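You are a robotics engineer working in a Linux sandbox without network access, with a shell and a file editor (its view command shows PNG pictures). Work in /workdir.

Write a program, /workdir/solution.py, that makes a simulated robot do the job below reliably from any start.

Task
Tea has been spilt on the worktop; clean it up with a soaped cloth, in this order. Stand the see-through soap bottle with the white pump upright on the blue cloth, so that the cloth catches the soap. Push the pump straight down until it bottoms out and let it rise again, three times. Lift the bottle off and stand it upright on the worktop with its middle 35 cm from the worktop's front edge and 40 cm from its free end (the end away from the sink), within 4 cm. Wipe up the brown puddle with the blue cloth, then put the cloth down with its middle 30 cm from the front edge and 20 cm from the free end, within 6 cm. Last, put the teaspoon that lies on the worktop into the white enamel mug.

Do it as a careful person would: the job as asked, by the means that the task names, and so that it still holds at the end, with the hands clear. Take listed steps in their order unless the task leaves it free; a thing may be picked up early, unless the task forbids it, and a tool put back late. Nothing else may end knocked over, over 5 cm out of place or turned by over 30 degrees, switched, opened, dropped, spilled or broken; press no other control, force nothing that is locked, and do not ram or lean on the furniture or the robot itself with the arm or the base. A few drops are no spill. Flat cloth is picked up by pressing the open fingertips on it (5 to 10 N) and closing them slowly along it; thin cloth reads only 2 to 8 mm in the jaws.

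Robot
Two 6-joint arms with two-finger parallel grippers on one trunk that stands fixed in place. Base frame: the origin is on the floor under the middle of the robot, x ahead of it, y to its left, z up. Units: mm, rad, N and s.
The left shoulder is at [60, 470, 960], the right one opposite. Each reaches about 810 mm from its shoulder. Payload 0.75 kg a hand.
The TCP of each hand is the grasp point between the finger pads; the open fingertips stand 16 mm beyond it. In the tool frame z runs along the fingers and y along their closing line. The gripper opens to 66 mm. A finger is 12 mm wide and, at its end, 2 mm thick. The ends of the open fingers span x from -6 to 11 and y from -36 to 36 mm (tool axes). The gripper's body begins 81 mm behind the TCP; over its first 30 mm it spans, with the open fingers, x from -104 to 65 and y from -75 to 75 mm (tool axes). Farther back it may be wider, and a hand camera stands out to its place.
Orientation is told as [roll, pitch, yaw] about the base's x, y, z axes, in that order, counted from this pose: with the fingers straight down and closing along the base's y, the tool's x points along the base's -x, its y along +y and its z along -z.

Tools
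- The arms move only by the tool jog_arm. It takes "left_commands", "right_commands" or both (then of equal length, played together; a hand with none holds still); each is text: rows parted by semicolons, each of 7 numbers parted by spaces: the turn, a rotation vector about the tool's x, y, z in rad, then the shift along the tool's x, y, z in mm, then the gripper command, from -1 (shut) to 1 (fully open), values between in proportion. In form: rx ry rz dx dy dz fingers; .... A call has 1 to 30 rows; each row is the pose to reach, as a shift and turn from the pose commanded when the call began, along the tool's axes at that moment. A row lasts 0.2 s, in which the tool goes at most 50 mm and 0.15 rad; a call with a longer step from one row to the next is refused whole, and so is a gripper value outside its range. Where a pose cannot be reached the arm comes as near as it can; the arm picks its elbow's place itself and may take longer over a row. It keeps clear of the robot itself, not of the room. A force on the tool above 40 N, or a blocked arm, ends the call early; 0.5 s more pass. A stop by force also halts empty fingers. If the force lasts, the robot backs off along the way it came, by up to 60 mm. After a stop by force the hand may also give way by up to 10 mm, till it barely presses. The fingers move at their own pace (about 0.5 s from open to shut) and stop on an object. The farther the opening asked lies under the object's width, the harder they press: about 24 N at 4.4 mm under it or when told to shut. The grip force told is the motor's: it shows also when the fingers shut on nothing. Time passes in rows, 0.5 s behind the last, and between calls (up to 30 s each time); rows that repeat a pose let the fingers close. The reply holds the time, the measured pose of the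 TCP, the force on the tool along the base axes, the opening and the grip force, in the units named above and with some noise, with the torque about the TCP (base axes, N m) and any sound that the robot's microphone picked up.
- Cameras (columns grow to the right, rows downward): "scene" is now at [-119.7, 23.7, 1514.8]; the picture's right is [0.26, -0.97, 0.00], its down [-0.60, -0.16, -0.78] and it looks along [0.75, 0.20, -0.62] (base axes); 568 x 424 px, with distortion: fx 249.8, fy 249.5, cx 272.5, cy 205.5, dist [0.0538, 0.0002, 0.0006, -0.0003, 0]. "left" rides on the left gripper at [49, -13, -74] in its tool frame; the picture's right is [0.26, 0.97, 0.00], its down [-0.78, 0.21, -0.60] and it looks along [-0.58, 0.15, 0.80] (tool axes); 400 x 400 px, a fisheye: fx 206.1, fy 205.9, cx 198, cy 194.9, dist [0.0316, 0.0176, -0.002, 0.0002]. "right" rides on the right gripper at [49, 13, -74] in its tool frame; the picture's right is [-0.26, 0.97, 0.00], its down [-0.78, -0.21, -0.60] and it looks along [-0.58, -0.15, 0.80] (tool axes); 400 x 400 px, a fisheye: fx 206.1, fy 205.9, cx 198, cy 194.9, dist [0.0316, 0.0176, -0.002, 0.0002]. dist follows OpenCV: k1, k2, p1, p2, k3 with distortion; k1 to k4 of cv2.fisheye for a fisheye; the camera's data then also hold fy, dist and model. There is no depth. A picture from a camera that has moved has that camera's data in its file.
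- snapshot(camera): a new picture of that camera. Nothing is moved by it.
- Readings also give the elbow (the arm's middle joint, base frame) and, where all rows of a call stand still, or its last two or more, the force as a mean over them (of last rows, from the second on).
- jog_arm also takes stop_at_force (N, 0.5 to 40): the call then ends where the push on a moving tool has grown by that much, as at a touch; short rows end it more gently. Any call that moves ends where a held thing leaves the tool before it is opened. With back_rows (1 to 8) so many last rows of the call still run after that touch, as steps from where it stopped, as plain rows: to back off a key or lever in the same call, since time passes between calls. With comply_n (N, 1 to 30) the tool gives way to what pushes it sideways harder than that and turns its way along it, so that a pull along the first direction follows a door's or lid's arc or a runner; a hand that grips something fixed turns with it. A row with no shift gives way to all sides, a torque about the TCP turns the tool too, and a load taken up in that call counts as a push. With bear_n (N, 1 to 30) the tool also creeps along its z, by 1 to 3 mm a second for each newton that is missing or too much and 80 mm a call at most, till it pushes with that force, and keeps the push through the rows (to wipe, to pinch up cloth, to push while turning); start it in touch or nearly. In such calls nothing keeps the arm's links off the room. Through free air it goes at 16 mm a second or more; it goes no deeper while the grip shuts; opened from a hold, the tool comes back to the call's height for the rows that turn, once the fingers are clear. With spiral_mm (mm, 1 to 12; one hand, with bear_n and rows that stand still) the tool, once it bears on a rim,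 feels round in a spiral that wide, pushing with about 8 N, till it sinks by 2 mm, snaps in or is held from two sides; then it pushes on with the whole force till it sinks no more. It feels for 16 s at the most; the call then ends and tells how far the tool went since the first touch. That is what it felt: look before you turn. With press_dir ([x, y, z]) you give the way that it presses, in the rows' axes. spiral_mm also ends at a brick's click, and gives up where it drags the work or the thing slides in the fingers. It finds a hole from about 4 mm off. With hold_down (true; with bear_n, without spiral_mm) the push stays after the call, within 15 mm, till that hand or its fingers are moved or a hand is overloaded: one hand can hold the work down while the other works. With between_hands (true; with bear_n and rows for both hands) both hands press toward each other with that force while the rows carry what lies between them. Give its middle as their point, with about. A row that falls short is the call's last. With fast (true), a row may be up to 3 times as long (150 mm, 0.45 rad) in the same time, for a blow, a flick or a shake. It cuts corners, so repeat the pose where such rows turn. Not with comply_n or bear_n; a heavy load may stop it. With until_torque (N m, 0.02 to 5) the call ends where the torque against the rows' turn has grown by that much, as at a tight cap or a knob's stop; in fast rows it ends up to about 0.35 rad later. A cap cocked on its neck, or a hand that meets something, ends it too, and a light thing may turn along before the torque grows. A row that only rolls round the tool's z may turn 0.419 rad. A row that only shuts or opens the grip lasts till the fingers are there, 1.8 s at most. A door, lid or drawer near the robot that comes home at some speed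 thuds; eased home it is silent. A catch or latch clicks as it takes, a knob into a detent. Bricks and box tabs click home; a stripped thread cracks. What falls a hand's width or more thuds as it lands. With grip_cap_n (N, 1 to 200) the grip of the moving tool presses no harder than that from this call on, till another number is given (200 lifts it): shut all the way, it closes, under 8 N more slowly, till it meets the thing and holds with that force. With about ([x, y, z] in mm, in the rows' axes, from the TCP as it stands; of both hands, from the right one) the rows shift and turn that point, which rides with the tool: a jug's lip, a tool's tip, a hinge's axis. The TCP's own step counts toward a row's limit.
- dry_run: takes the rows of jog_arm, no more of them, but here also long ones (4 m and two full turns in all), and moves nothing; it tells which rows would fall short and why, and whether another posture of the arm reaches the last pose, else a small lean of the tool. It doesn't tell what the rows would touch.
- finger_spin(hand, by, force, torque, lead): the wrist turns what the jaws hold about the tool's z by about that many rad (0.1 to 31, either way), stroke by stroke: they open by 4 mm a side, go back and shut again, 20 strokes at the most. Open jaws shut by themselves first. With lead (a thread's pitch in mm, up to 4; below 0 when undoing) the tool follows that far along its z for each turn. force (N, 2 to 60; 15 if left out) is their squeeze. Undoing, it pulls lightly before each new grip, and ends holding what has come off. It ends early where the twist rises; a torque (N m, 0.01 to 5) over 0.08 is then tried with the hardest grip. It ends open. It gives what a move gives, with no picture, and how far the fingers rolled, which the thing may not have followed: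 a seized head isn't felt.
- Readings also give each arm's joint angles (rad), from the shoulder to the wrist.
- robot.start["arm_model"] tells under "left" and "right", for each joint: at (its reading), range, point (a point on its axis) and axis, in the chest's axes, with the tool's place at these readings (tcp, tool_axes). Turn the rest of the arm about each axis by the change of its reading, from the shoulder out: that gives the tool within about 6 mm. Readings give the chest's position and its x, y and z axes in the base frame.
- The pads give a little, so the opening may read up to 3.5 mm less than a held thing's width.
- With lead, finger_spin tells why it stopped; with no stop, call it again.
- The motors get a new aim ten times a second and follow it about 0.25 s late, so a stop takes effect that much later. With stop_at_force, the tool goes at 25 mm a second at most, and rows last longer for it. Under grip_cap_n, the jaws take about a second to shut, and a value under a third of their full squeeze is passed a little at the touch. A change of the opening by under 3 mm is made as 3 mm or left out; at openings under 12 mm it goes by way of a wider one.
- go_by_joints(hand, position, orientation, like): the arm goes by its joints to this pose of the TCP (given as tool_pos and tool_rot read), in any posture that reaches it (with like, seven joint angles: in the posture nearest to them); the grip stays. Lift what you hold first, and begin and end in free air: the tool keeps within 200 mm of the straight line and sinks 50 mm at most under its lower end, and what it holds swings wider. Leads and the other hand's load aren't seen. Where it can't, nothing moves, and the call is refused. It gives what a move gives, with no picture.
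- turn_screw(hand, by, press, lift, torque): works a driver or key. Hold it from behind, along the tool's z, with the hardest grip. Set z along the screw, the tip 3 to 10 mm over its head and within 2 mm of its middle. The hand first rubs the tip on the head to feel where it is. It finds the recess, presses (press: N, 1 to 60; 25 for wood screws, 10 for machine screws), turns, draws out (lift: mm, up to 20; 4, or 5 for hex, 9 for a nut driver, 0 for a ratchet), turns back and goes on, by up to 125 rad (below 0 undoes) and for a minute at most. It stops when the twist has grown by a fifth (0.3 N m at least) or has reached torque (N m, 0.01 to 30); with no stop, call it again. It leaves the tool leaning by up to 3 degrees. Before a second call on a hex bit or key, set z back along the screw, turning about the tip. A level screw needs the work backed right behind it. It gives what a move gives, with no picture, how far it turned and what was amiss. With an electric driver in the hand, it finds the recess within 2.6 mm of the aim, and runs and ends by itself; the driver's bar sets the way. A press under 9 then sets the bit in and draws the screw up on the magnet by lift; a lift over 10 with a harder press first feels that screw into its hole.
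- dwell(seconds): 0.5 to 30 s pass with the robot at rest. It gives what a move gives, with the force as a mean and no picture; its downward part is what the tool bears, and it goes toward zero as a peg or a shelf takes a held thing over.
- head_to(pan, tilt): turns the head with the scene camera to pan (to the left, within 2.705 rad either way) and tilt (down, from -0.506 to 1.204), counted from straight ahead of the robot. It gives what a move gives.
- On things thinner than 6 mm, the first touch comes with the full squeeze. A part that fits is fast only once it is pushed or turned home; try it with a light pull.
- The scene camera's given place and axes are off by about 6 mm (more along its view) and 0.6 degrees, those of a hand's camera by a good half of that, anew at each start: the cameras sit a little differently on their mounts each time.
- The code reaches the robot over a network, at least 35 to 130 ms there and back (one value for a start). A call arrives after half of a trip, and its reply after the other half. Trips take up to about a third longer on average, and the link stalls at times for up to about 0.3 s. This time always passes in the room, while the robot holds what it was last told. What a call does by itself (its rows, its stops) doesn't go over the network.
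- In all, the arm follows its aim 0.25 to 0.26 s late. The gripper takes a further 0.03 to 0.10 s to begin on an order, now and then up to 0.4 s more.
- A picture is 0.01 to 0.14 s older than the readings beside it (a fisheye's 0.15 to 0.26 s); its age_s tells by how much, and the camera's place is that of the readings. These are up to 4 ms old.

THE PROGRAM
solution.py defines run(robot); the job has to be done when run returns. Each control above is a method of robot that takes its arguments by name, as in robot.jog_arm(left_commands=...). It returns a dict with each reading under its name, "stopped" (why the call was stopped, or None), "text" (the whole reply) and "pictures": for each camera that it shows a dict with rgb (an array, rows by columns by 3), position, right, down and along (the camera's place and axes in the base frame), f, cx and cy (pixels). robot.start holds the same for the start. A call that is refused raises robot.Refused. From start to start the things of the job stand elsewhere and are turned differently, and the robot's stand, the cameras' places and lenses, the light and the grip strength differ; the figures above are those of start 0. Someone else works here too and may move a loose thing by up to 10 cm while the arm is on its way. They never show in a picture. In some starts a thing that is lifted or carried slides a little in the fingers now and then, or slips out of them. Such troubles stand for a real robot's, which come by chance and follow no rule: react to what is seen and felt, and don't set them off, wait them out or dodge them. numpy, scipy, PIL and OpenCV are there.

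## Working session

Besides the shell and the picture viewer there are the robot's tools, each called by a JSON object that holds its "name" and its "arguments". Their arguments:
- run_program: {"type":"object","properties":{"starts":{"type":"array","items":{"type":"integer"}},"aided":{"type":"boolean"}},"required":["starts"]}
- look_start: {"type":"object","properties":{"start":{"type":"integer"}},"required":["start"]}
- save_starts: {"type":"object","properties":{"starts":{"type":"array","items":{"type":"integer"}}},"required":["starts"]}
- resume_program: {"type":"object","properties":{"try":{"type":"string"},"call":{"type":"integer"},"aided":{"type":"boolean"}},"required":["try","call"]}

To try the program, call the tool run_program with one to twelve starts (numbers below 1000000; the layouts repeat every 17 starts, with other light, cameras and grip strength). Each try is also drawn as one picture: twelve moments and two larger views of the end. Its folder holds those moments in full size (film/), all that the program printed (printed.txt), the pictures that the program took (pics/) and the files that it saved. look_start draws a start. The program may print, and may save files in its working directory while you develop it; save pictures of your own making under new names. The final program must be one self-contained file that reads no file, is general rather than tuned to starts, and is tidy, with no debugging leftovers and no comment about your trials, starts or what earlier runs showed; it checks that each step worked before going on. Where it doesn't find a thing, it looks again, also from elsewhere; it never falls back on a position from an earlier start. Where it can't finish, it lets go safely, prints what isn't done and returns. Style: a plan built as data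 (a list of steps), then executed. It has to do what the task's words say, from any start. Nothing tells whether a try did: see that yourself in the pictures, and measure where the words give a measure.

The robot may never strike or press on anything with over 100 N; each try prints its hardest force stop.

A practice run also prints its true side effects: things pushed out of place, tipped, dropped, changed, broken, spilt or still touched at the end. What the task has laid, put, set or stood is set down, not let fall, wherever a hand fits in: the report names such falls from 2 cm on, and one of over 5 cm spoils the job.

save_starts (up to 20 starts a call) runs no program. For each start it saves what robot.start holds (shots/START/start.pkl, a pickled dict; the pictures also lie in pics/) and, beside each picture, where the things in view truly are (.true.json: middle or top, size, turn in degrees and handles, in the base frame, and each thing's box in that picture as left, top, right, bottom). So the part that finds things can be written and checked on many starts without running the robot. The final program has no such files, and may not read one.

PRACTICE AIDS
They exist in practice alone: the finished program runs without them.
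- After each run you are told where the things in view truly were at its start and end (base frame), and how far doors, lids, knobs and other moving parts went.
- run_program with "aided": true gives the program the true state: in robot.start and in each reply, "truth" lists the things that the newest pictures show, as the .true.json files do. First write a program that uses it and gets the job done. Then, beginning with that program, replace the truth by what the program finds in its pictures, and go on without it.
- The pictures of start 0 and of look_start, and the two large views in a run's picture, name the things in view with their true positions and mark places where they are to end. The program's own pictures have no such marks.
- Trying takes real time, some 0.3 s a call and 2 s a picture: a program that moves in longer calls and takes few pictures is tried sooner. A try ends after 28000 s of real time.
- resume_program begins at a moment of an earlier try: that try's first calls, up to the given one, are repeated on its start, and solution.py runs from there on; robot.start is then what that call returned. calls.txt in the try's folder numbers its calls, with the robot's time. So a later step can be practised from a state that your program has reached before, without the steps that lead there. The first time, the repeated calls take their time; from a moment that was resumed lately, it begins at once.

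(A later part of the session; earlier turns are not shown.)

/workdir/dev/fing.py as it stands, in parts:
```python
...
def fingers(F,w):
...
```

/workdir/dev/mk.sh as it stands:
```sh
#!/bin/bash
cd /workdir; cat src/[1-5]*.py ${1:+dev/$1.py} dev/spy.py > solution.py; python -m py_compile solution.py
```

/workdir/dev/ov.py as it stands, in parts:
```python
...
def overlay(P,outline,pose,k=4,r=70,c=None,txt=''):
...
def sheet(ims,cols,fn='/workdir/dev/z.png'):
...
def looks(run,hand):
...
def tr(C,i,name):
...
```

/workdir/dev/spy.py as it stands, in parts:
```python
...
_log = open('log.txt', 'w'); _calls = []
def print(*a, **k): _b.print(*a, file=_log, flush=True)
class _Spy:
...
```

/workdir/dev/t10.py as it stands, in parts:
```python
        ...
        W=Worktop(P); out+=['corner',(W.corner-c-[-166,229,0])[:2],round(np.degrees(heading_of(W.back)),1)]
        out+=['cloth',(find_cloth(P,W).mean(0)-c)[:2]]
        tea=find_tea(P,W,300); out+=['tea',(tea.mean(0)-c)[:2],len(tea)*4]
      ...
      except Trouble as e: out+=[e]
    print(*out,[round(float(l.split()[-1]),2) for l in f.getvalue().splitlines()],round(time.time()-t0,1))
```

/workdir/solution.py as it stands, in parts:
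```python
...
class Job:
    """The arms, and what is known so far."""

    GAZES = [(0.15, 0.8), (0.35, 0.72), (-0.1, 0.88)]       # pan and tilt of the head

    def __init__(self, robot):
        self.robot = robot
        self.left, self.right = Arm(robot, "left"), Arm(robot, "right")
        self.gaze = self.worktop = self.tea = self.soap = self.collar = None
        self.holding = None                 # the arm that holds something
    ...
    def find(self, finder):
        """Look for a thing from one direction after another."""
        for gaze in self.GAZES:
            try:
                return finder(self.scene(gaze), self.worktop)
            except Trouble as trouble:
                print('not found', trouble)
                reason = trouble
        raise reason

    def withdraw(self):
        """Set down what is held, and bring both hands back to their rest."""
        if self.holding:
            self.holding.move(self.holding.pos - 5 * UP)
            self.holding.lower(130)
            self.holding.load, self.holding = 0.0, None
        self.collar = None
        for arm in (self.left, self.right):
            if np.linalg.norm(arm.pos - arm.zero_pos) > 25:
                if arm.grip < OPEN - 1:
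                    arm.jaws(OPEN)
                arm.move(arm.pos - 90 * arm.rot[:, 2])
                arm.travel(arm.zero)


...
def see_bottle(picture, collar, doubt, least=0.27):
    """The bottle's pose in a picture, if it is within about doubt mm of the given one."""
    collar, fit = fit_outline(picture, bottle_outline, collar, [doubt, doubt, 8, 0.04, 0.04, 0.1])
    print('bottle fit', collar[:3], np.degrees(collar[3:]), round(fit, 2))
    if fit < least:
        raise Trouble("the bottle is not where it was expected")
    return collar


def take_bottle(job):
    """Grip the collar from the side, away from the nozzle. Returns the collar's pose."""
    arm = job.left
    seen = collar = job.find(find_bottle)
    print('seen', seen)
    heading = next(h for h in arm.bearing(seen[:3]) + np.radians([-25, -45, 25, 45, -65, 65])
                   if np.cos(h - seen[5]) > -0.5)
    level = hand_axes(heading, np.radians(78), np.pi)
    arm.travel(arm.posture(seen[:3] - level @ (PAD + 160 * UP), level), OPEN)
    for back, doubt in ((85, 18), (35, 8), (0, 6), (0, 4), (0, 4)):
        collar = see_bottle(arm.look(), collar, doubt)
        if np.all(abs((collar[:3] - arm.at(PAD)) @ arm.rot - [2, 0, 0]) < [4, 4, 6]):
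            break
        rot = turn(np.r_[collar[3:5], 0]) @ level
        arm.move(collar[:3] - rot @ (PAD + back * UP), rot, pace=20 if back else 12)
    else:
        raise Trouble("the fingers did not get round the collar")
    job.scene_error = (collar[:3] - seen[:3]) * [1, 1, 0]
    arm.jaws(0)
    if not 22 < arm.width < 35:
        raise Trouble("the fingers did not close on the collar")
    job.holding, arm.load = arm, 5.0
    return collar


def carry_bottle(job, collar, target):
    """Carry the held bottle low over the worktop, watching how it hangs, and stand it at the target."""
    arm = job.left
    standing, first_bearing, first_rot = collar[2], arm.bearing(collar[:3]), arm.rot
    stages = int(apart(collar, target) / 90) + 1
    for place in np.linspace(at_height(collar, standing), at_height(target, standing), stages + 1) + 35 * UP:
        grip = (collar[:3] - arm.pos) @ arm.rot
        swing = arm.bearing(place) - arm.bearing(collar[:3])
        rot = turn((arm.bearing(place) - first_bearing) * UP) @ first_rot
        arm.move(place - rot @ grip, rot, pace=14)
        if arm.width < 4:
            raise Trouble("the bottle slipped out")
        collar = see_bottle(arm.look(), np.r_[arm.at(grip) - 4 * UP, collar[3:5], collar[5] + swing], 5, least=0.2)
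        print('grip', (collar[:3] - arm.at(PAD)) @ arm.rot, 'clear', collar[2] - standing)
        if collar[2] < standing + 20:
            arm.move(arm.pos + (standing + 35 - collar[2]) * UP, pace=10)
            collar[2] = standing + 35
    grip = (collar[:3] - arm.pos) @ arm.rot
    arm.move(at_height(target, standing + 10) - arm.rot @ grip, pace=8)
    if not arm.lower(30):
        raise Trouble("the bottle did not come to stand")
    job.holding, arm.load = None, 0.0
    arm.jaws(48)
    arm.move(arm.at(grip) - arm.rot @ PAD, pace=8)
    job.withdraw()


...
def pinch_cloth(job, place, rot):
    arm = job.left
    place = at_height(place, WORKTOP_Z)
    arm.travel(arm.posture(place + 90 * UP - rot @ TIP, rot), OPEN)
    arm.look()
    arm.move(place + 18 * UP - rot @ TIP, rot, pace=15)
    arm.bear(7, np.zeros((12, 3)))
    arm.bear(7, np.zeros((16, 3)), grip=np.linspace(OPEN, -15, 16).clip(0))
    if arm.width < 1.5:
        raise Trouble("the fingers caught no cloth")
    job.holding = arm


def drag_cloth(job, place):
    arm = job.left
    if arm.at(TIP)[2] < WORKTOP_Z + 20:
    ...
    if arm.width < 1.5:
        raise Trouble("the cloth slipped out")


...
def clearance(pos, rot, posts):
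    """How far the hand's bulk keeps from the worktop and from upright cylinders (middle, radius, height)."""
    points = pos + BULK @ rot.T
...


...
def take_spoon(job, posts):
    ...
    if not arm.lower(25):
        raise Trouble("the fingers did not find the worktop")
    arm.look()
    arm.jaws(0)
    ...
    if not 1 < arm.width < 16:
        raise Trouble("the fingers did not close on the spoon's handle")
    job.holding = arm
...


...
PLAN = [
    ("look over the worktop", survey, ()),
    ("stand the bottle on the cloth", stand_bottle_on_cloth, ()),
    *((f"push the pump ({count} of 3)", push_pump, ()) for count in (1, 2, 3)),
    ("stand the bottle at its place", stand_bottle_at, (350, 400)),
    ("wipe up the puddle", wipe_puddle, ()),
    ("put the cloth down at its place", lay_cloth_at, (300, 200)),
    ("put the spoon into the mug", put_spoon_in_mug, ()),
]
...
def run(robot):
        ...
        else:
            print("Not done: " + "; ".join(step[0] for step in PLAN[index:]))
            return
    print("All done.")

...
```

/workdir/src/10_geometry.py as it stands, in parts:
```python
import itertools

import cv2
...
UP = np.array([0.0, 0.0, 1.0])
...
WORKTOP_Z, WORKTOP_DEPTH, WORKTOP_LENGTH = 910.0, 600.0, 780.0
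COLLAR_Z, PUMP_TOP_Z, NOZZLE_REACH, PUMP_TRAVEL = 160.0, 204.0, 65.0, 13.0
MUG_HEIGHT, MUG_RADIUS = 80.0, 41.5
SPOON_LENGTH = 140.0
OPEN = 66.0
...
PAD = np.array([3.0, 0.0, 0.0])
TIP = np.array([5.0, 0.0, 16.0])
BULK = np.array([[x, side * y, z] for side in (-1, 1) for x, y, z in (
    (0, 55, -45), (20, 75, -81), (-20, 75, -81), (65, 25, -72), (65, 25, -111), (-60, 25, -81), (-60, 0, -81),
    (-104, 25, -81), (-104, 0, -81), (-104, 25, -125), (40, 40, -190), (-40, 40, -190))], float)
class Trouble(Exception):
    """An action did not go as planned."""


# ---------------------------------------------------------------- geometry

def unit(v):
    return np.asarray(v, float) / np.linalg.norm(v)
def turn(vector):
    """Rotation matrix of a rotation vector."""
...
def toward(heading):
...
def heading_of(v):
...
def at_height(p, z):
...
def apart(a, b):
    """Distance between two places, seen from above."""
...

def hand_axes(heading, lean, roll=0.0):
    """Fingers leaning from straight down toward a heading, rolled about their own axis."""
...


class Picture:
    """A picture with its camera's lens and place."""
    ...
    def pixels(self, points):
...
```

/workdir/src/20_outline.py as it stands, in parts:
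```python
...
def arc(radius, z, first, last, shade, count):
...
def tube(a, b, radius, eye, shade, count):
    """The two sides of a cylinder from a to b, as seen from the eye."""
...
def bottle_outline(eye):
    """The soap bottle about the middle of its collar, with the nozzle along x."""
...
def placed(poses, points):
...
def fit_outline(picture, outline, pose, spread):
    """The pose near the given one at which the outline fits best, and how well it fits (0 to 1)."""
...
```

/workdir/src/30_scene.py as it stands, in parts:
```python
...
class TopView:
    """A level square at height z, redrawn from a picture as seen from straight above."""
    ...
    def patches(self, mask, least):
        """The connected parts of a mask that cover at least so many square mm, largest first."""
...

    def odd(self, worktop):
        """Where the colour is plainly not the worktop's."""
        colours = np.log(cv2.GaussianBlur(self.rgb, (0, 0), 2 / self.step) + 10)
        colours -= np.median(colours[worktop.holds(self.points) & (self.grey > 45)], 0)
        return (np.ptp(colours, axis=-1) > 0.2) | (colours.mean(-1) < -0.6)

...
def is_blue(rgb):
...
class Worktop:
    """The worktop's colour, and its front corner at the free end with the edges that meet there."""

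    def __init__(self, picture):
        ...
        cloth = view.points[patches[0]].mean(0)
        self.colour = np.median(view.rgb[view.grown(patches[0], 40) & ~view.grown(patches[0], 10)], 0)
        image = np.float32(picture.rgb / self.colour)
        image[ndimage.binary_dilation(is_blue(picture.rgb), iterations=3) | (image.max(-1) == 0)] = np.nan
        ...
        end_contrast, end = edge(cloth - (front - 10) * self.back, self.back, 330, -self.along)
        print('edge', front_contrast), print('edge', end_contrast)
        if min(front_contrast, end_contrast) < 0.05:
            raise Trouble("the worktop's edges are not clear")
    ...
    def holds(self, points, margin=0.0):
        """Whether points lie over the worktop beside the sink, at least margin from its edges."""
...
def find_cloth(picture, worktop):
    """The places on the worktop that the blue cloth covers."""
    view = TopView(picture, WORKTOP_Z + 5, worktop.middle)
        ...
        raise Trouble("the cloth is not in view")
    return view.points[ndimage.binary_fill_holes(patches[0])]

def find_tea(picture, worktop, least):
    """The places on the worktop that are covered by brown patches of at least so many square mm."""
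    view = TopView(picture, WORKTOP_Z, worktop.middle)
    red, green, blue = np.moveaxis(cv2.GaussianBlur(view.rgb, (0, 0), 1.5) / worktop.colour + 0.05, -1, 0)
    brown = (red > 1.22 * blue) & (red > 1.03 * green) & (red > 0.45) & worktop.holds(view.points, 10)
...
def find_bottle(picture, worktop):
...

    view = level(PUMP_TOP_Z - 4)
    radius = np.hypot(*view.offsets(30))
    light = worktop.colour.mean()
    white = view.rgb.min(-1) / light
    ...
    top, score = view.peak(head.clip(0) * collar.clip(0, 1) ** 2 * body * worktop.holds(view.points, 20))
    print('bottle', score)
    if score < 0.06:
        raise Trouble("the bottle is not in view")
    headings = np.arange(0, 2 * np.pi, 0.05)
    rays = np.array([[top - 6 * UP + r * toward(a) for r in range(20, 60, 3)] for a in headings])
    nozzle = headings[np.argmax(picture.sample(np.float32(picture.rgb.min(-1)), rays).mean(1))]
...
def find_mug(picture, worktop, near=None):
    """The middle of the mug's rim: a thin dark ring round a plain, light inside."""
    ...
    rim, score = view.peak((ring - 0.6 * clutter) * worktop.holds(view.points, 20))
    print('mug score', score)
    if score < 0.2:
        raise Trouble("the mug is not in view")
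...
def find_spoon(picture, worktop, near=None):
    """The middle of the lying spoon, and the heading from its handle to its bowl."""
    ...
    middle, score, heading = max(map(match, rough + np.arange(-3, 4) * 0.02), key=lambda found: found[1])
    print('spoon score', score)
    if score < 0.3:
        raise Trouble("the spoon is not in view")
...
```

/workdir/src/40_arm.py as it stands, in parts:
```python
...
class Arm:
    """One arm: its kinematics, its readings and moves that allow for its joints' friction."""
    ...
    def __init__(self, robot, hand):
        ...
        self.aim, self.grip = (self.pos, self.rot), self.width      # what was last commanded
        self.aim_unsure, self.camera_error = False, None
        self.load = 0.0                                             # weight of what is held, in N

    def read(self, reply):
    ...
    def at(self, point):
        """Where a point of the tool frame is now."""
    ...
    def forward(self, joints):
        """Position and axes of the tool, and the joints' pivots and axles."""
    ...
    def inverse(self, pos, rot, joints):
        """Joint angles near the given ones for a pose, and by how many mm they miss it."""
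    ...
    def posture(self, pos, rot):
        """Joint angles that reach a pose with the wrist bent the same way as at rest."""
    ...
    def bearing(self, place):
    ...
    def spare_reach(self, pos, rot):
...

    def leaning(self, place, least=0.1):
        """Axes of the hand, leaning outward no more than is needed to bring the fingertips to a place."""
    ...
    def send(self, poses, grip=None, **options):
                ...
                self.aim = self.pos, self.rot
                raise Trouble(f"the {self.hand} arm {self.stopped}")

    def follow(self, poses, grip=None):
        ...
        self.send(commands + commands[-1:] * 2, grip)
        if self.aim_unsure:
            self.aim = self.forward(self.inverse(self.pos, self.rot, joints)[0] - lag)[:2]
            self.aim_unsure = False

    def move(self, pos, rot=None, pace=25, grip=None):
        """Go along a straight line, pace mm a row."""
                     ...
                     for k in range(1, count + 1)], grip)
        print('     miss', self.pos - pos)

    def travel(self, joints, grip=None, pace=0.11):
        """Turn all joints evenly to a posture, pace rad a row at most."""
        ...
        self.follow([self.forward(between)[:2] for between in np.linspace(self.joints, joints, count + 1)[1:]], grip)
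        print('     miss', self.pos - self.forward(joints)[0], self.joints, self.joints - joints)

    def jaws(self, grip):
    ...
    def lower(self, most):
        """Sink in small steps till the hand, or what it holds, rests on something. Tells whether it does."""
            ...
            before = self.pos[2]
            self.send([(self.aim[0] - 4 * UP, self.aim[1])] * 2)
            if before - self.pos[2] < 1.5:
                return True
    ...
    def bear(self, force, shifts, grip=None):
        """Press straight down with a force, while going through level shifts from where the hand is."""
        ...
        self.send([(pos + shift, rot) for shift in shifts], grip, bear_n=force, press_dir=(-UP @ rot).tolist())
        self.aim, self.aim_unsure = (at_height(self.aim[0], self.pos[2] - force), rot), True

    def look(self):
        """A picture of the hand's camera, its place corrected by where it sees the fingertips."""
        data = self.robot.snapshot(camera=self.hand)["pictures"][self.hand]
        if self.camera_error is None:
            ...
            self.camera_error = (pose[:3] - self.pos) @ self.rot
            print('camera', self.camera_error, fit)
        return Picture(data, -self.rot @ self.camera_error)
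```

```bash
cd /workdir/dev && cat > t20.py <<'E'
from ov import *
import io,contextlib
def pump_outline(eye):
    a=heading_of(eye)
    return [arc(14.2,41,a+1.5,a+4.8,1,22), arc(14.3,29.5,a-1.3,a+1.3,0,10), *tube(30*UP,43*UP,14.3,eye,0,4), arc(16,-8,a-1.5,a+1.5,1,12), *tube([18,0,36.3],[58,0,34.1],3.6,eye,1,10)]
def both(eye): return pump_outline(eye)+bottle_outline(eye)
ims=[]
for run in sys.argv[1:]:
  with contextlib.redirect_stdout(io.StringIO()): L=[(i,A.pos.copy(),A.rot.copy(),A.width,P,C) for i,A,P,C in looks(run,'left')]
  for i,pos,rot,w,P,C in L:
    if rot[2,2]>-0.8 or pos[2]<1120 or w<50: continue
    t=tr(C,i,'soap pump'); 
    if not t: continue
    h=np.array(t['handles'][0]); 
    if apart(h,pos)>60: continue
    nz=heading_of(np.array(t['centre'])-h); out=[]
    for ol in (bottle_outline,pump_outline,both):
        c,f=fit_outline(P,ol,np.r_[h[:2]+[6,-5],1074,0,0,nz],[12,12,6,.03,.03,.12])
        top=placed(c,44*UP[None])[0]; out+=[top,round(f,2)]
        if ol is both: ims.append(overlay(P,ol,c,k=3,r=55,c=P.pixels(top),txt=f'{run} {i}'))
    print(run,i,'tip z',round(pos[2]-16),'lean',round(np.degrees(np.arccos(-rot[2,2]))),*out)
sheet(ims,5)
E
python t20.py 006_start0 007_start0 007_start1 008_start0 011_start0; for r in 006_start0 011_start0; do grep -h "bear_n': 1[59]" ../runs/$r/log.txt | cut -c1-90 | head -4; done
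```

```text
006_start0 17 tip z 1145 lean 10 [ 448.9  258.1 1113.8] 0.42 [ 450.4  253.  1125.2] 0.61 [ 448.4  258.1 1114.4] 0.47
006_start0 39 tip z 1167 lean 13 [ 448.7  258.2 1114.2] 0.46 [ 448.8  253.9 1124.9] 0.65 [ 448.6  257.2 1115.6] 0.5
011_start0 65 tip z 1169 lean 17 [ 482.5  263.8 1118.9] 0.35 [ 489.1  260.7 1108.8] 0.48 [ 482.1  263.8 1120. ] 0.39
011_start0 67 tip z 1152 lean 17 [ 485.4  263.4 1113.7] 0.33 [ 492.3  260.8 1107.2] 0.47 [ 490.1  261.4 1108.7] 0.35
011_start0 74 tip z 1144 lean 17 [ 485.8  263.1 1115.2] 0.3 [ 497.8  260.7 1103.7] 0.48 [ 485.6  263.1 1116. ] 0.34
011_start0 81 tip z 1152 lean 17 [ 483.3  264.  1119.1] 0.32 [ 499.   260.1 1102.9] 0.5 [ 485.6  263.3 1117.5] 0.37
  #70 t114.9 L jog12 [483.7, 265.6, 1121.1] F [12.5, -5.9, 21.6] w 0.0 {'bear_n': 15, 'pre
  #71 t116.7 L jog6 [482.5, 266.0, 1120.5] F [13.2, -6.5, 29.4] w 0.0 {'bear_n': 19, 'pres
  #77 t128.4 L jog12 [477.6, 266.7, 1120.9] F [12.3, -6.2, 22.0] w 0.0 {'bear_n': 15, 'pre
  #78 t130.2 L jog6 [476.7, 267.0, 1120.3] F [11.6, -5.0, 29.2] w 0.0 {'bear_n': 19, 'pres
```

View /workdir/dev/z.png

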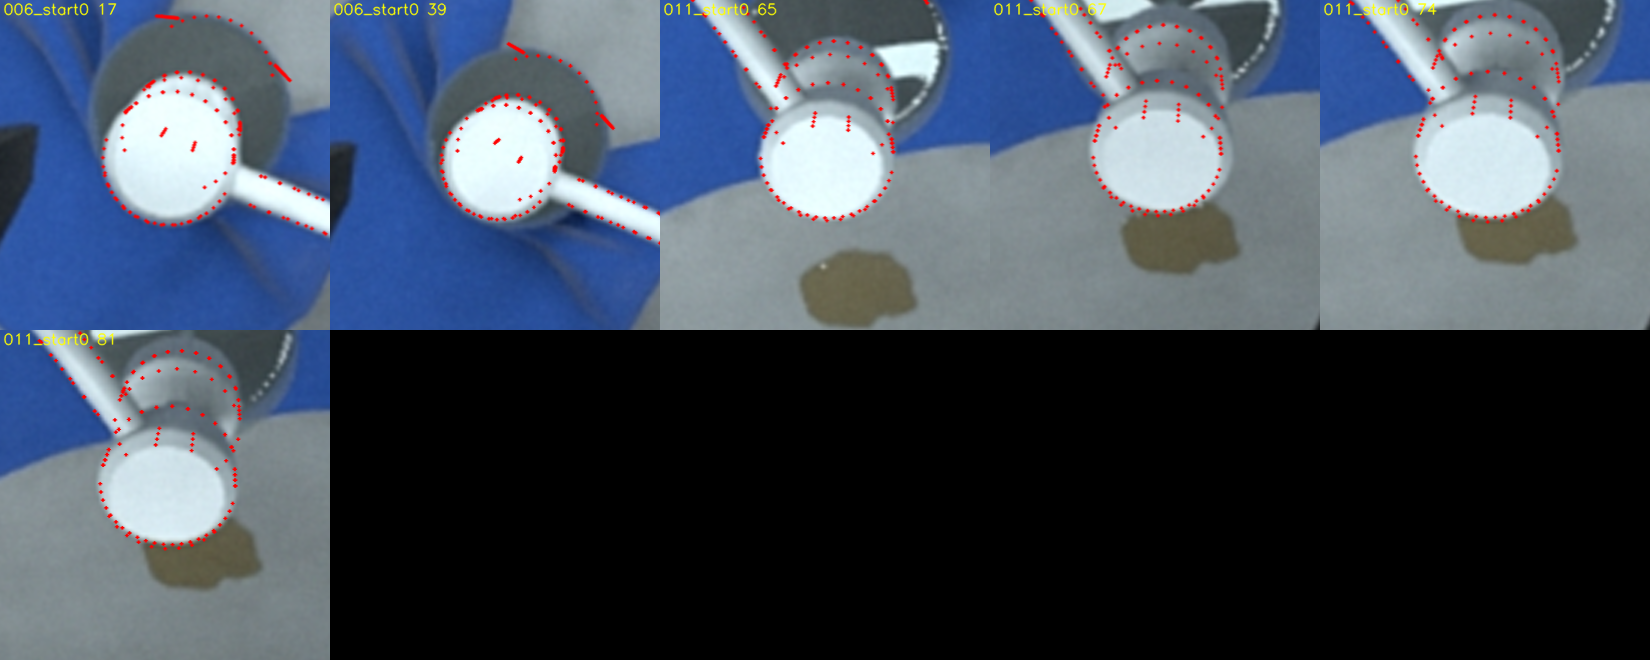

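```bash
cd /workdir && cp -r src dev/src_v1 && python - <<'E'
import re
def sub(fn, a, b, n=1):
    s=open(fn).read(); assert s.count(a)>=1, (fn,a); open(fn,'w').write(s.replace(a,b) if n==0 else s.replace(a,b,n))
g='src/10_geometry.py'
sub(g,'import itertools\n','"""Soap a cloth, wipe up spilt tea with it and put a teaspoon into a mug."""\nimport contextlib\nimport itertools\nfrom collections import namedtuple\n')
sub(g,'''    """An action did not go as planned."""
''','''    """An action did not go as planned."""


class Slipped(Trouble):
    """What was held has left the fingers."""
''')
sub(g,'COLLAR_Z, PUMP_TOP_Z, NOZZLE_REACH, PUMP_TRAVEL = 160.0, 204.0, 65.0, 13.0','BOTTLE_RADIUS, COLLAR_Z, PUMP_TOP_Z, NOZZLE_REACH, PUMP_TRAVEL = 36.0, 160.0, 204.0, 65.0, 13.0')
sub(g,'''def hand_axes(''','''def middle_of(polygon):
    moments = cv2.moments(polygon)
    return np.array([moments["m10"] / moments["m00"], moments["m01"] / moments["m00"], WORKTOP_Z])


def depth_in(polygon, place):
    """How far a place lies inside a polygon, seen from above."""
    return cv2.pointPolygonTest(polygon, (float(place[0]), float(place[1])), True)


def hand_axes(''')
s='src/30_scene.py'
sub(s,'''    def odd(self, worktop):
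        """Where the colour is plainly not the worktop's."""
        colours = np.log(cv2.GaussianBlur(self.rgb, (0, 0), 2 / self.step) + 10)
        colours -= np.median(colours[worktop.holds(self.points) & (self.grey > 45)], 0)
''','''    def usual_colour(self, worktop):
        bare = worktop.holds(self.points) & (self.grey > 45)
        if not bare.any():
            raise Trouble("the worktop is not in view")
        return np.median(self.rgb[bare], 0)

    def odd(self, worktop):
        """Where the colour is plainly not the worktop's."""
        colours = np.log((cv2.GaussianBlur(self.rgb, (0, 0), 2 / self.step) + 10) / (self.usual_colour(worktop) + 10))
''')
sub(s,'''"""The worktop's colour, and its front corner at the free end with the edges that meet there."""''','''"""The worktop's front corner at the free end, and the edges that meet there."""''')
sub(s,'self.colour = np.median(view.rgb[view.grown','colour = np.median(view.rgb[view.grown')
sub(s,'picture.rgb / self.colour','picture.rgb / colour')
sub(s,"        print('edge', front_contrast), print('edge', end_contrast)\n","        print('edge', front_contrast), print('edge', end_contrast)  #D\n")
sub(s,'''    """The places on the worktop that the blue cloth covers."""''','''    """The polygon round the blue cloth."""''')
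sub(s,'return view.points[ndimage.binary_fill_holes(patches[0])]','return cv2.convexHull(np.float32(view.points[patches[0]][:, :2]))')
sub(s,'cv2.GaussianBlur(view.rgb, (0, 0), 1.5) / worktop.colour + 0.05','cv2.GaussianBlur(view.rgb, (0, 0), 1.5) / view.usual_colour(worktop) + 0.05')
sub(s,'''    view = level(PUMP_TOP_Z - 4)''','''    view = level(PUMP_TOP_Z)''')
sub(s,'light = worktop.colour.mean()','light = level(0).usual_colour(worktop).mean()')
sub(s,"    print('bottle', score)\n    if score < 0.06:","    print('bottle score', round(score, 2), top)  #D\n    if score < 0.11:")
sub(s,"top - 6 * UP + r","top - 8 * UP + r")
sub(s,"    print('mug score', score)\n    if score < 0.2:","    print('mug score', round(score, 2), rim)  #D\n    if score < 0.38:")
sub(s,"    print('spoon score', score)\n    if score < 0.3:","    print('spoon score', round(score, 2), middle, round(np.degrees(heading)))  #D\n    if score < 0.42:")
a='src/40_arm.py'
sub(a,'''        self.aim_unsure, self.camera_error = False, None
''','''        self.camera_error = None
''')
sub(a,'''    def leaning(self''','''    def within_reach(self, pos, rot):
        """The place, drawn toward the shoulder on its level as far as the arm needs to reach it."""
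        wrist = pos - self.hand_length * rot[:, 2] - self.shoulder
        most = np.sqrt(max((self.arm_length - 10) ** 2 - wrist[2] ** 2, 0))
        return pos - max(np.hypot(*wrist[:2]) - most, 0) * toward(heading_of(wrist))

    def leaning(self''')
sub(a,'''                raise Trouble(f"the {self.hand} arm {self.stopped}")''','''                raise (Slipped if "left the tool" in self.stopped else Trouble)(self.stopped)''')
sub(a,'''        if self.aim_unsure:
            self.aim = self.forward(self.inverse(self.pos, self.rot, joints)[0] - lag)[:2]
            self.aim_unsure = False
''','''        if np.linalg.norm(self.pos - poses[-1][0]) > 25:
            raise Trouble(f"the {self.hand} arm did not get where it was sent")
        self.aim = self.forward(self.inverse(self.pos, self.rot, joints)[0] - lag)[:2]
''')
sub(a,"        print('     miss', self.pos - pos)\n","        print('     miss', self.pos - pos)  #D\n")
sub(a,"        print('     miss', self.pos - self.forward(joints)[0], self.joints, self.joints - joints)\n","        print('     miss', self.pos - self.forward(joints)[0])  #D\n")
sub(a,"self.aim[0] - 4 * UP","self.aim[0] - 3 * UP")
sub(a,"before - self.pos[2] < 1.5:","before - self.pos[2] < 1.0:")
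sub(a,"        self.aim, self.aim_unsure = (at_height(self.aim[0], self.pos[2] - force), rot), True","        self.aim = at_height(self.aim[0], self.pos[2] - force), rot")
sub(a,"            print('camera', self.camera_error, fit)\n","            print('camera', self.camera_error, round(fit, 2))  #D\n")
E
cat > src/50_job.py <<'E'


# ---------------------------------------------------------------- the job

class Job:
    """The arms, and what is known so far."""

    GAZES = [(0.15, 0.8), (0.35, 0.72), (-0.1, 0.88)]       # pan and tilt of the head
    LOOKOUTS = [(200, 620), (250, 250), (380, 520)]         # where a hand looks, from the front edge and the free end

    def __init__(self, robot):
        self.robot = robot
        self.left, self.right = Arm(robot, "left"), Arm(robot, "right")
        self.gaze = self.worktop = self.puddle = self.tea = None
        self.holding = None                 # the arm that holds something
        self.scene_error = np.zeros(3)      # from where the scene camera sees a place to where the left hand finds it
        self.pushes, self.spoon_in_mug = 0, False

    def scene(self, gaze=GAZES[0]):
        if gaze != self.gaze:
            self.robot.head_to(pan=gaze[0], tilt=gaze[1])
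            self.gaze = gaze
        return Picture(self.robot.snapshot(camera="scene")["pictures"]["scene"])

    def pictures(self):
        """Pictures of the worktop: from the head, and then from a hand held high over it."""
        yield from map(self.scene, self.GAZES)
        for lookout in self.LOOKOUTS if self.worktop and not self.holding else ():
            place = self.worktop.place(*lookout)
            arm = min((self.left, self.right), key=lambda one: apart(one.shoulder, place))
            rot = hand_axes(arm.bearing(place), 0.5)
            arm.travel(arm.posture(arm.within_reach(place - 320 * rot[:, 2], rot), rot), OPEN)
            picture = arm.look()
            arm.travel(arm.zero)
            yield picture

    def find(self, finder):
        """Look for a thing from one place after another."""
        for picture in self.pictures():
            try:
                return finder(picture, self.worktop)
            except Trouble as trouble:
                print('not found', trouble)  #D
                reason = trouble
        raise reason

    def let_go(self):
        if self.holding:
            self.holding.load, self.holding = 0.0, None

    def withdraw(self):
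        """Set down what is held, and bring both hands back to their rest."""
        arm = self.holding
        if arm and arm.width > 1.2:
            with contextlib.suppress(Trouble):
                arm.move(arm.pos - 5 * UP)
                arm.lower(140)
        self.let_go()
        for arm in (self.left, self.right):
            if arm.width < OPEN - 3:
                arm.jaws(OPEN)
            if np.linalg.norm(arm.pos - arm.zero_pos) > 25:
                clear = arm.pos - 90 * arm.rot[:, 2]
                arm.move(arm.within_reach(at_height(clear, max(clear[2], WORKTOP_Z + 130)), arm.rot))
                arm.travel(arm.zero)


def is_surveyed(job):
    return job.puddle is not None


def survey(job):
    job.worktop = job.find(lambda picture, _: Worktop(picture))
    job.puddle = job.tea = job.find(find_puddle)
    print('corner', job.worktop.corner, 'tea', job.tea.mean(0), len(job.tea))  #D


# ---------------------------------------------------------------- the bottle

def see_bottle(picture, collar, doubt, least=0.25):
    """The bottle's pose in a picture, if it is within about doubt mm of the given one."""
    seen, fit = fit_outline(picture, bottle_outline, collar, [doubt, doubt, 8, 0.04, 0.04, 0.1])
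    print('bottle fit', seen[:3], np.degrees(seen[3:]).round(), round(fit, 2))  #D
    if fit < least or apart(seen, collar) > 15 + 2 * doubt or np.hypot(*seen[3:5]) > 0.35:
        raise Trouble("the bottle is not where it was expected")
    return seen


def take_bottle(job):
    """Grip the collar from the side, away from the nozzle. Returns the collar's pose."""
    arm = job.left
    seen = collar = job.find(find_bottle)
    heading = next(h for h in arm.bearing(seen[:3]) + np.radians([-25, -45, 25, 45, -65, 65])
                   if np.cos(h - seen[5]) > -0.5)
    level = hand_axes(heading, np.radians(78), np.pi)
    arm.travel(arm.posture(seen[:3] - level @ (PAD + 160 * UP), level), OPEN)
    for back, doubt in ((85, 18), (35, 8), (0, 6), (0, 4), (0, 4), (0, 4)):
        collar = see_bottle(arm.look(), collar, doubt)
        print('   in hand', (collar[:3] - arm.at(PAD)) @ arm.rot)  #D
        if np.all(abs((collar[:3] - arm.at(PAD)) @ arm.rot - [1, 0, 0]) < [4.5, 4, 6]):
            break
        rot = turn(np.r_[collar[3:5], 0]) @ level
        arm.move(collar[:3] - rot @ (PAD + back * UP), rot, pace=20 if back else 12)
    else:
        raise Trouble("the fingers did not get round the collar")
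    job.scene_error = (collar[:3] - seen[:3]) * [1, 1, 0]
    print('scene error', job.scene_error)  #D
    arm.jaws(0)
    if not 22 < arm.width < 35:
        raise Trouble("the fingers did not close on the collar")
    job.holding, arm.load = arm, 5.0
    return collar


def carry_bottle(job, collar, target):
    """Carry the held bottle low over the worktop, watching how it hangs, and stand it at the target."""
    arm = job.left
    standing, first_bearing, first_rot = collar[2], arm.bearing(collar[:3]), arm.rot
    stages = int(apart(collar, target) / 90) + 1
    for place in np.linspace(at_height(collar, standing), at_height(target, standing), stages + 1) + 35 * UP:
        grip = (collar[:3] - arm.pos) @ arm.rot
        swing = arm.bearing(place) - arm.bearing(collar[:3])
        rot = turn((arm.bearing(place) - first_bearing) * UP) @ first_rot
        arm.move(place - rot @ grip, rot, pace=14)
        if arm.width < 4:
            raise Slipped("the bottle slipped out")
        collar = see_bottle(arm.look(), np.r_[arm.at(grip) - 4 * UP, collar[3:5], collar[5] + swing], 5, least=0.2)
        print('   grip', (collar[:3] - arm.at(PAD)) @ arm.rot, 'clear', round(collar[2] - standing))  #D
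        if collar[2] < standing + 20:
            rise = standing + 35 - collar[2]
            arm.move(arm.pos + rise * UP, pace=10)
            collar[2] += rise
    grip = (collar[:3] - arm.pos) @ arm.rot
    arm.move(at_height(target, standing + 12) - arm.rot @ grip, pace=8)
    if not arm.lower(35):
        raise Trouble("the bottle did not come to stand")
    job.let_go()
    arm.jaws(48)
    arm.move(arm.at(grip) - arm.rot @ PAD, pace=8)
    job.withdraw()


def is_bottle_on_cloth(job):
    cloth, collar = job.find(find_cloth), job.find(find_bottle)
    outlet = collar[:3] + NOZZLE_REACH * toward(collar[5])
    print('on cloth', round(depth_in(cloth, collar)), round(depth_in(cloth, outlet)), 'nozzle', round(np.degrees(collar[5])))  #D
    return min(depth_in(cloth, collar), depth_in(cloth, outlet)) > BOTTLE_RADIUS + 8


def stand_bottle_on_cloth(job):
    """Stand the bottle so that its nozzle points at the cloth's middle."""
    middle = middle_of(job.find(find_cloth))
    collar = take_bottle(job)
    nozzle = collar[5] + job.left.bearing(middle) - job.left.bearing(collar[:3])
    carry_bottle(job, collar, middle + job.scene_error - 35 * toward(nozzle))


def is_pump_pushed(job, times):
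    return job.pushes >= times


def push_pump(job, times):
    """Push the pump's head with the shut fingertips till more force sinks it no farther."""
    if not is_bottle_on_cloth(job):
        return stand_bottle_on_cloth(job)
    arm, collar = job.left, job.find(find_bottle)

    def head(above):
        return placed(collar, (PUMP_TOP_Z - COLLAR_Z) * UP[None])[0] + above * UP

    rot = arm.leaning(head(55))
    arm.travel(arm.posture(head(55) - rot @ TIP, rot), OPEN)
    collar = see_bottle(arm.look(), collar, 14)
    arm.move(head(30) - rot @ TIP, rot)
    while not is_pump_pushed(job, times):
        collar = see_bottle(arm.look(), collar, 5)
        arm.jaws(0)
        arm.move(head(10) - rot @ TIP, rot, pace=8)
        arm.bear(15, np.zeros((12, 3)))
        for force in (19, 23, 27):
            before = arm.pos[2]
            arm.bear(force, np.zeros((6, 3)))
            if before - arm.pos[2] < 0.8:
                break
        off = arm.at(TIP) - head(-PUMP_TRAVEL)
        print('PUSH off', off, 'force', force, 'tip', arm.at(TIP))  #D
        arm.move(at_height(arm.pos, (head(30) - rot @ TIP)[2]), rot, pace=8)
        arm.jaws(OPEN)
        if abs(off[2]) > PUMP_TRAVEL:
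            raise Trouble("the fingertips missed the pump")
        job.pushes += 1
    job.withdraw()


def is_bottle_at(job, spot):
    collar = job.find(find_bottle)
    print('BOTTLE off', (collar[:3] - job.worktop.place(spot.from_front, spot.from_end))[:2])  #D
    return apart(collar, job.worktop.place(spot.from_front, spot.from_end)) < spot.within


def stand_bottle_at(job, spot):
    collar = take_bottle(job)
    carry_bottle(job, collar, job.worktop.place(spot.from_front, spot.from_end) + job.scene_error)


# ---------------------------------------------------------------- the cloth

def pinch_cloth(job, farthest):
    """Pinch up the cloth's middle, with the hand leaning so that it reaches the farthest place too."""
    arm, cloth = job.left, job.find(find_cloth)
    middle = middle_of(cloth)
    place = middle + job.scene_error
    rot = arm.leaning(max(place, farthest, key=lambda p: apart(p, arm.shoulder)) + 40 * UP, least=0.5)
    arm.travel(arm.posture(arm.within_reach(place + 90 * UP - rot @ TIP, rot), rot), OPEN)
    below = TopView(arm.look(), WORKTOP_Z + 5, place, half=max(0.5 * depth_in(cloth, middle), 10))
    blue = is_blue(below.rgb)
    print('blue', blue.mean(), (~blue & (below.grey > 45)).mean(), depth_in(cloth, middle))  #D
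    if blue.sum() <= 3 * np.sum(~blue & (below.grey > 45)):
        raise Trouble("the cloth is not where it was expected")
    arm.move(place + 18 * UP - rot @ TIP, rot, pace=15)
    arm.bear(7, np.zeros((12, 3)))
    with contextlib.suppress(Slipped):      # folds come and go between the closing fingers
        arm.bear(7, np.zeros((14, 3)), grip=np.linspace(OPEN, 0, 14))
    arm.bear(7, np.zeros((4, 3)), grip=0)
    if arm.width < 1.2:
        raise Trouble("the fingers caught no cloth")
    job.holding = arm


def drag_cloth(job, place):
    arm = job.left
    if arm.at(TIP)[2] < WORKTOP_Z + 20:
        arm.move(arm.pos + 20 * UP, pace=10)
    arm.move(at_height(place, WORKTOP_Z + 32) - arm.rot @ TIP, pace=18)
    if arm.width < 1.2:
        raise Slipped("the cloth slipped out")


def is_tea_gone(job):
    """Whether the place of the puddle is in plain view and clean."""
    picture, middle = job.scene(), job.puddle.mean(0)
    tea = find_tea(picture, job.worktop, 30)
    tea = tea[np.linalg.norm(tea - middle, axis=1) < 110]
    job.tea = tea if len(tea) else job.puddle
    view = TopView(picture, WORKTOP_Z, middle, half=160)
    there = np.linalg.norm(view.points - middle, axis=-1) < np.linalg.norm(job.puddle - middle, axis=1).max()
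    print('TEA left', len(tea), 'hidden', view.odd(job.worktop)[there].mean())  #D
    return len(tea) == 0 and view.odd(job.worktop)[there].mean() < 0.1


def wipe_puddle(job):
    """Rub to and fro over the tea in three lanes, and draw the cloth aside."""
    arm, worktop = job.left, job.worktop
    middle = job.tea.mean(0) + job.scene_error
    radius = max(np.linalg.norm(job.tea - job.tea.mean(0), axis=1).max(), 30)
    if not job.holding:
        pinch_cloth(job, middle + radius * toward(arm.bearing(middle)))
    lanes = [[middle + radius * (depth * worktop.back + lane * worktop.along) for depth in (-1.3, 1.1)]
             for lane in (0, -0.65, 0.65)]
    drag_cloth(job, lanes[0][0])
    arm.move(arm.pos - 15 * UP, pace=8)
    arm.bear(7, np.zeros((6, 3)))
    for near, far in lanes:
        here = at_height(arm.at(TIP), WORKTOP_Z)
        arm.bear(7, np.vstack([np.linspace(*leg)[1:] for leg in ((here, near, 4), (near, far, 10), (far, near, 10))]) - here)
    drag_cloth(job, job.puddle.mean(0) - 230 * worktop.back - 50 * worktop.along)


def is_cloth_at(job, spot):
    if job.holding:
        return False
    middle = middle_of(job.find(find_cloth))
    print('CLOTH off', (middle - job.worktop.place(spot.from_front, spot.from_end))[:2])  #D
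    return apart(middle, job.worktop.place(spot.from_front, spot.from_end)) < spot.within


def lay_cloth_at(job, spot):
    """Draw the cloth to the spot, and as much beyond as its middle trails the fingers."""
    arm, goal = job.left, job.worktop.place(spot.from_front, spot.from_end) + job.scene_error
    if not job.holding:
        pinch_cloth(job, goal + 40 * toward(arm.bearing(goal)))
    way = goal - at_height(arm.at(TIP), WORKTOP_Z)
    drag_cloth(job, goal + unit(way) * min(0.4 * np.linalg.norm(way), 40))
    arm.move(arm.pos - 15 * UP, pace=8)
    job.let_go()
    job.withdraw()


# ---------------------------------------------------------------- the spoon

def clearance(pos, rot, posts):
    """How far the hand's bulk keeps from the worktop and from upright cylinders (middle, radius, height)."""
    points = pos + BULK @ rot.T
    heights = points[:, 2] - WORKTOP_Z
    return min(heights.min(), *(np.maximum(np.hypot(*(points - middle)[:, :2].T) - radius, heights - height).min()
                                for middle, radius, height in posts))


def posts_of(rim, collar):
    """Cylinders round the mug, its handle wherever that points, the bottle and its nozzle."""
    return [(rim, MUG_RADIUS + 3, MUG_HEIGHT), (rim, MUG_RADIUS + 35, MUG_HEIGHT - 8),
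            (collar[:3], BOTTLE_RADIUS, PUMP_TOP_Z), (collar[:3] + 45 * toward(collar[5]), 25, PUMP_TOP_Z)]


def take_spoon(job, posts):
    """Pinch the handle from above and lift it. Returns the bowl's tip and the way to it, in the tool frame."""
    arm = job.right
    middle, heading = job.find(find_spoon)

    def pose(leans, height):
        rot = turn(leans[1] * toward(heading)) @ hand_axes(heading, leans[0])
        return at_height(middle - 32 * toward(heading), WORKTOP_Z + height) - rot @ TIP, rot

    def merit(leans):
        return (3 * min(arm.spare_reach(*pose(leans, 30)), 15) + 3 * min(clearance(*pose(leans, 0), posts), 25)
                - 20 * abs(leans[0] - 0.3) - 40 * abs(leans[1]))

    leans = max(itertools.product(np.arange(-0.4, 0.5, 0.05), np.arange(-0.4, 0.41, 0.05)), key=merit)
    print('leans', np.array(leans), round(merit(leans)))  #D
    hover, rot = pose(leans, 105)
    arm.travel(arm.posture(arm.within_reach(hover, rot), rot), OPEN)
    for doubt, height, grip in ((45, 35, OPEN), (20, 12, 32)):
        expected = middle
        middle, heading = find_spoon(arm.look(), job.worktop, near=middle)
        if apart(middle, expected) > doubt:
            raise Trouble("the spoon is not where it was expected")
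        arm.move(*pose(leans, height), pace=12, grip=grip)
    if not arm.lower(28):
        raise Trouble("the fingers did not find the worktop")
    arm.jaws(0)
    arm.look()  #D
    if not 1.2 < arm.width < 16:
        raise Trouble("the fingers did not close on the spoon's handle")
    job.holding = arm
    way = unit(toward(heading) @ arm.rot * [1, 0, 1])
    tip = TIP + (7 * UP @ arm.rot) * [1, 0, 1] + way * (SPOON_LENGTH / 2 + (middle - arm.at(TIP)) @ toward(heading))
    arm.move(arm.within_reach(arm.pos + 110 * UP, arm.rot), pace=15)
    return tip, way


def is_spoon_in_mug(job):
    return job.spoon_in_mug


def put_spoon_in_mug(job):
    """Look at the mug over the fingers, stand the spoon's bowl on its bottom, let go and look again."""
    arm = job.right
    rim, collar = job.find(find_mug), job.find(find_bottle)
    tip, way = take_spoon(job, posts_of(rim, collar))

    def poses(heading, lean):
        """The hand's poses: looking at the mug, with the bowl over it, and with the bowl on its bottom."""
        look, rot = hand_axes(heading, 0.6, np.pi), hand_axes(heading, lean, np.pi)
        bottom = rim - (MUG_HEIGHT - 9) * UP + 35 * (rot @ way) * [1, 1, 0]
        return (rim - look @ [50, 0, 170], look), (rim + 30 * UP - rot @ tip, rot), (bottom - rot @ tip, rot)

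    def merit(choice):
        look, over, down = poses(*choice)
        return (3 * min(20, *(arm.spare_reach(*pose) for pose in (look, over)))
                + 3 * min(25, *(clearance(*pose, posts_of(rim, collar)) for pose in (look, over, down)))
                + 20 * job.worktop.holds(look[0] + look[1] @ tip, 50)
                - 60 * abs(np.arccos(-(down[1] @ way)[2]) - 0.3) - 10 * abs(choice[0] - arm.bearing(rim)))

    def best_choice():
        headings = arm.bearing(rim) + np.radians([-40, -20, 0, 20, 40])
        return max(itertools.product(headings, np.arange(0.7, 1.5, 0.05)), key=merit)

    lifted = arm.joints
    arm.travel(arm.posture(*poses(*best_choice())[0]), pace=0.09)
    try:
        rim = find_mug(arm.look(), job.worktop, near=rim)
    except Trouble:
        arm.travel(lifted, pace=0.09)
        raise
    look, over, down = poses(*best_choice())
    print('choice', np.degrees(best_choice()), round(merit(best_choice())), 'tip', tip, 'w', arm.width)  #D
    if arm.width < 1.2:
        raise Slipped("the spoon slipped out")
    arm.move(*over, pace=15)
    arm.look(); job.scene()  #D
    arm.move(down[0] + 6 * UP, down[1], pace=10)
    arm.lower(9)
    arm.look()  #D
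    job.let_go()
    arm.jaws(30)
    arm.move(arm.pos - 55 * arm.rot[:, 2] + 25 * UP, grip=OPEN)
    arm.move(*look)
    arm.look()
    job.spoon_in_mug = True
    job.withdraw()


# ---------------------------------------------------------------- the plan

Spot = namedtuple("Spot", "from_front from_end within")
Step = namedtuple("Step", "name is_done action arguments", defaults=[()])

PLAN = [
    Step("look over the worktop", is_surveyed, survey),
    Step("stand the bottle on the cloth", is_bottle_on_cloth, stand_bottle_on_cloth),
    Step("push the pump three times", is_pump_pushed, push_pump, [3]),
    Step("stand the bottle at its place", is_bottle_at, stand_bottle_at, [Spot(350, 400, 20)]),
    Step("wipe up the puddle", is_tea_gone, wipe_puddle),
    Step("put the cloth down at its place", is_cloth_at, lay_cloth_at, [Spot(300, 200, 33)]),
    Step("put the spoon into the mug", is_spoon_in_mug, put_spoon_in_mug),
    Step("see that the bottle is still at its place", is_bottle_at, stand_bottle_at, [Spot(350, 400, 30)]),
    Step("see that the cloth is still at its place", is_cloth_at, lay_cloth_at, [Spot(300, 200, 48)]),
]
TRIES = 5


def carry_out(job, step):
    """Act till the step's check holds. Tells whether it does."""
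    for tries_left in range(TRIES, -1, -1):
        try:
            if step.is_done(job, *step.arguments):
                return True
            if tries_left:
                step.action(job, *step.arguments)
        except (Trouble, job.robot.Refused) as trouble:
            print(f"Could not {step.name}: {trouble}")
            if isinstance(trouble, Slipped):
                job.let_go()
            recover(job)
    return False


def recover(job):
    for _ in range(3):
        with contextlib.suppress(Trouble, job.robot.Refused):
            return job.withdraw()


def run(robot):
    job = Job(robot)
    for index, step in enumerate(PLAN):
        print('=====', step.name)  #D
        if not carry_out(job, step):
            recover(job)
            print("Not done: " + "; ".join(left.name for left in PLAN[index:]))
            return
    print("All done.")
E
sed -i "s/def print(\*a, \*\*k): _b.print(\*a, file=_log, flush=True)/def print(*a, **k):\n    _b.print(*a, file=_log, flush=True)\n    if str(a[0]).startswith(('Could not','Not done','All done')): _b.print(*a)/" dev/spy.py
dev/mk.sh; cd dev; sed -i 's/find_cloth(P,W).mean(0)/middle_of(find_cloth(P,W))/; s/\[round(float(l.split()\[-1\]),2) for l in f.getvalue().splitlines()\]/[l.split()[2] for l in f.getvalue().splitlines() if "score" in l]/' t10.py; python t10.py 0 1 2 3 4 5 6 7 8 9 10 11 12 13 14 15 16
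```

```text
0 corner [-1.6 -4.2] 0.9 cloth [ 4.7 -0.9] tea [230.5  -6.2] 3488 bot [4.2 0.3] 180 mug [-4.8  2.3] sp [ 6.2 -0.7] 2 ['0.27', '0.61', '0.77'] 2.2
1 corner [-1.9 17.2] 0.3 cloth [ 3.4 14.6] tea [230.7   8. ] 3676 bot [ 4.  10.8] 180 mug [13.  -3.2] sp [ 0.  11.8] 0 ['0.31', '0.67', '0.86'] 2.2
2 corner [-7.4 11.2] 0.3 cloth [-3.8 10.6] tea [217.3   2.7] 3448 bot [-7.5  8.7] 180 mug [-2.5 25.7] sp [-0.5 11.7] -1 ['0.26', '0.8', '0.78'] 2.3
3 corner [15.4  4.6] -0.3 cloth [20.  -0.6] tea [249.  -10.3] 3608 bot [19.4 -6.9] 175 mug [ 27.4 -15.9] sp [12.4 -3.9] 2 ['0.28', '0.45', '0.77'] 2.2
4 corner [ 0.6 -2.3] 0.3 cloth [ 6.7 -0.6] tea [230.8  -9.1] 3500 bot [6.6 1.3] 180 mug [ 12.6 -12.7] sp [-0.4 -0.7] 1 ['0.29', '0.6', '0.52'] 2.1
5 corner [-8.3 18.5] 0.6 cloth [ 1.  14.2] tea [228.8   7.9] 3764 bot [5.6 9.5] 180 mug [18.6 -0.5] sp [-2.4  8.5] -1 ['0.33', '0.45', '0.54'] 2.2
6 corner [-2.2  7.8] -0.3 cloth [0.9 3.8] tea [226.2  -6.3] 3720 bot [ 1.8 -1.7] 180 mug [12.8  5.3] sp [-7.2 -0.7] -1 ['0.3', '0.65', '0.67'] 2.3
7 corner [-10.4 -16.1] 0.3 cloth [ -8.5 -10.6] tea [211.7 -19.5] 3492 bot [-12.5  -4.6] 180 mug [-21.5 -12.6] sp [-10.5  -4.6] 0 ['0.3', '0.61', '0.6'] 2.4
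8 corner [-7.5 -2.6] -0.3 cloth [-10.1  -0.7] tea [210.1  -9.3] 3420 bot [-17.5   1.9] 180 mug [-4.5  0.9] sp [-14.5   9.9] 0 ['0.31', '0.71', '0.57'] 2.2
9 corner [-20.9   1.6] 1.1 cloth [-16.    7.9] tea [204.5   2.3] 3460 bot [-15.2   9.7] 180 mug [ 4.8 12.7] sp [-12.2   8.7] 0 ['0.31', '0.71', '0.6'] 2.2
10 corner [ 9.7 17.9] 0.0 cloth [14.3 14.2] tea [240.9   7. ] 3620 bot [11.7  9.9] 180 mug [25.7 10.9] sp [ 4.7 10.9] 0 ['0.25', '0.61', '0.7'] 2.3
11 corner [ -5.7 -18.4] 0.6 cloth [ -5.3 -12. ] tea [212.1 -20.6] 3352 bot [-7.8 -5.4] 180 mug [-21.8  -3.4] sp [-0.8 -5.4] 0 ['0.3', '0.66', '0.76'] 2.2
12 corner [-14.7   7.1] 0.9 cloth [-10.7  10.4] tea [210.1   4.8] 3404 bot [-8.9  9.6] 180 mug [-5.9 27.6] sp [-10.9  11.6] -1 ['0.31', '0.75', '0.69'] 2.3
13 corner [-5.8 18.9] 0.9 cloth [ 4.5 15.7] tea [233.5  10.5] 3828 bot [10.  11.4] 180 mug [-2.   1.4] sp [0.  7.4] 0 ['0.3', '0.47', '0.46'] 2.4
14 corner [2.  9.6] 0.3 cloth [7.4 8.4] tea [232.5   2.2] 3656 bot [5.9 5.1] 180 mug [ 9.9 22.1] sp [7.9 7.1] -1 ['0.31', '0.52', '0.76'] 2.3
15 corner [-3.   4.3] 0.6 cloth [1.8 6.8] tea [224.9   0.7] 3556 bot [0.9 9.3] 183 mug [16.9 14.3] sp [3.9 7.3] 1 ['0.32', '0.66', '0.84'] 2.3
16 corner [ 6.9 -0.5] -0.9 cloth [ 5.9 -0.6] tea [227.4 -10.4] 3424 bot [-5.  -0.9] 178 mug [-9.  16.1] sp [-5.   5.1] -2 ['0.3', '0.73', '0.53'] 2.3
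```

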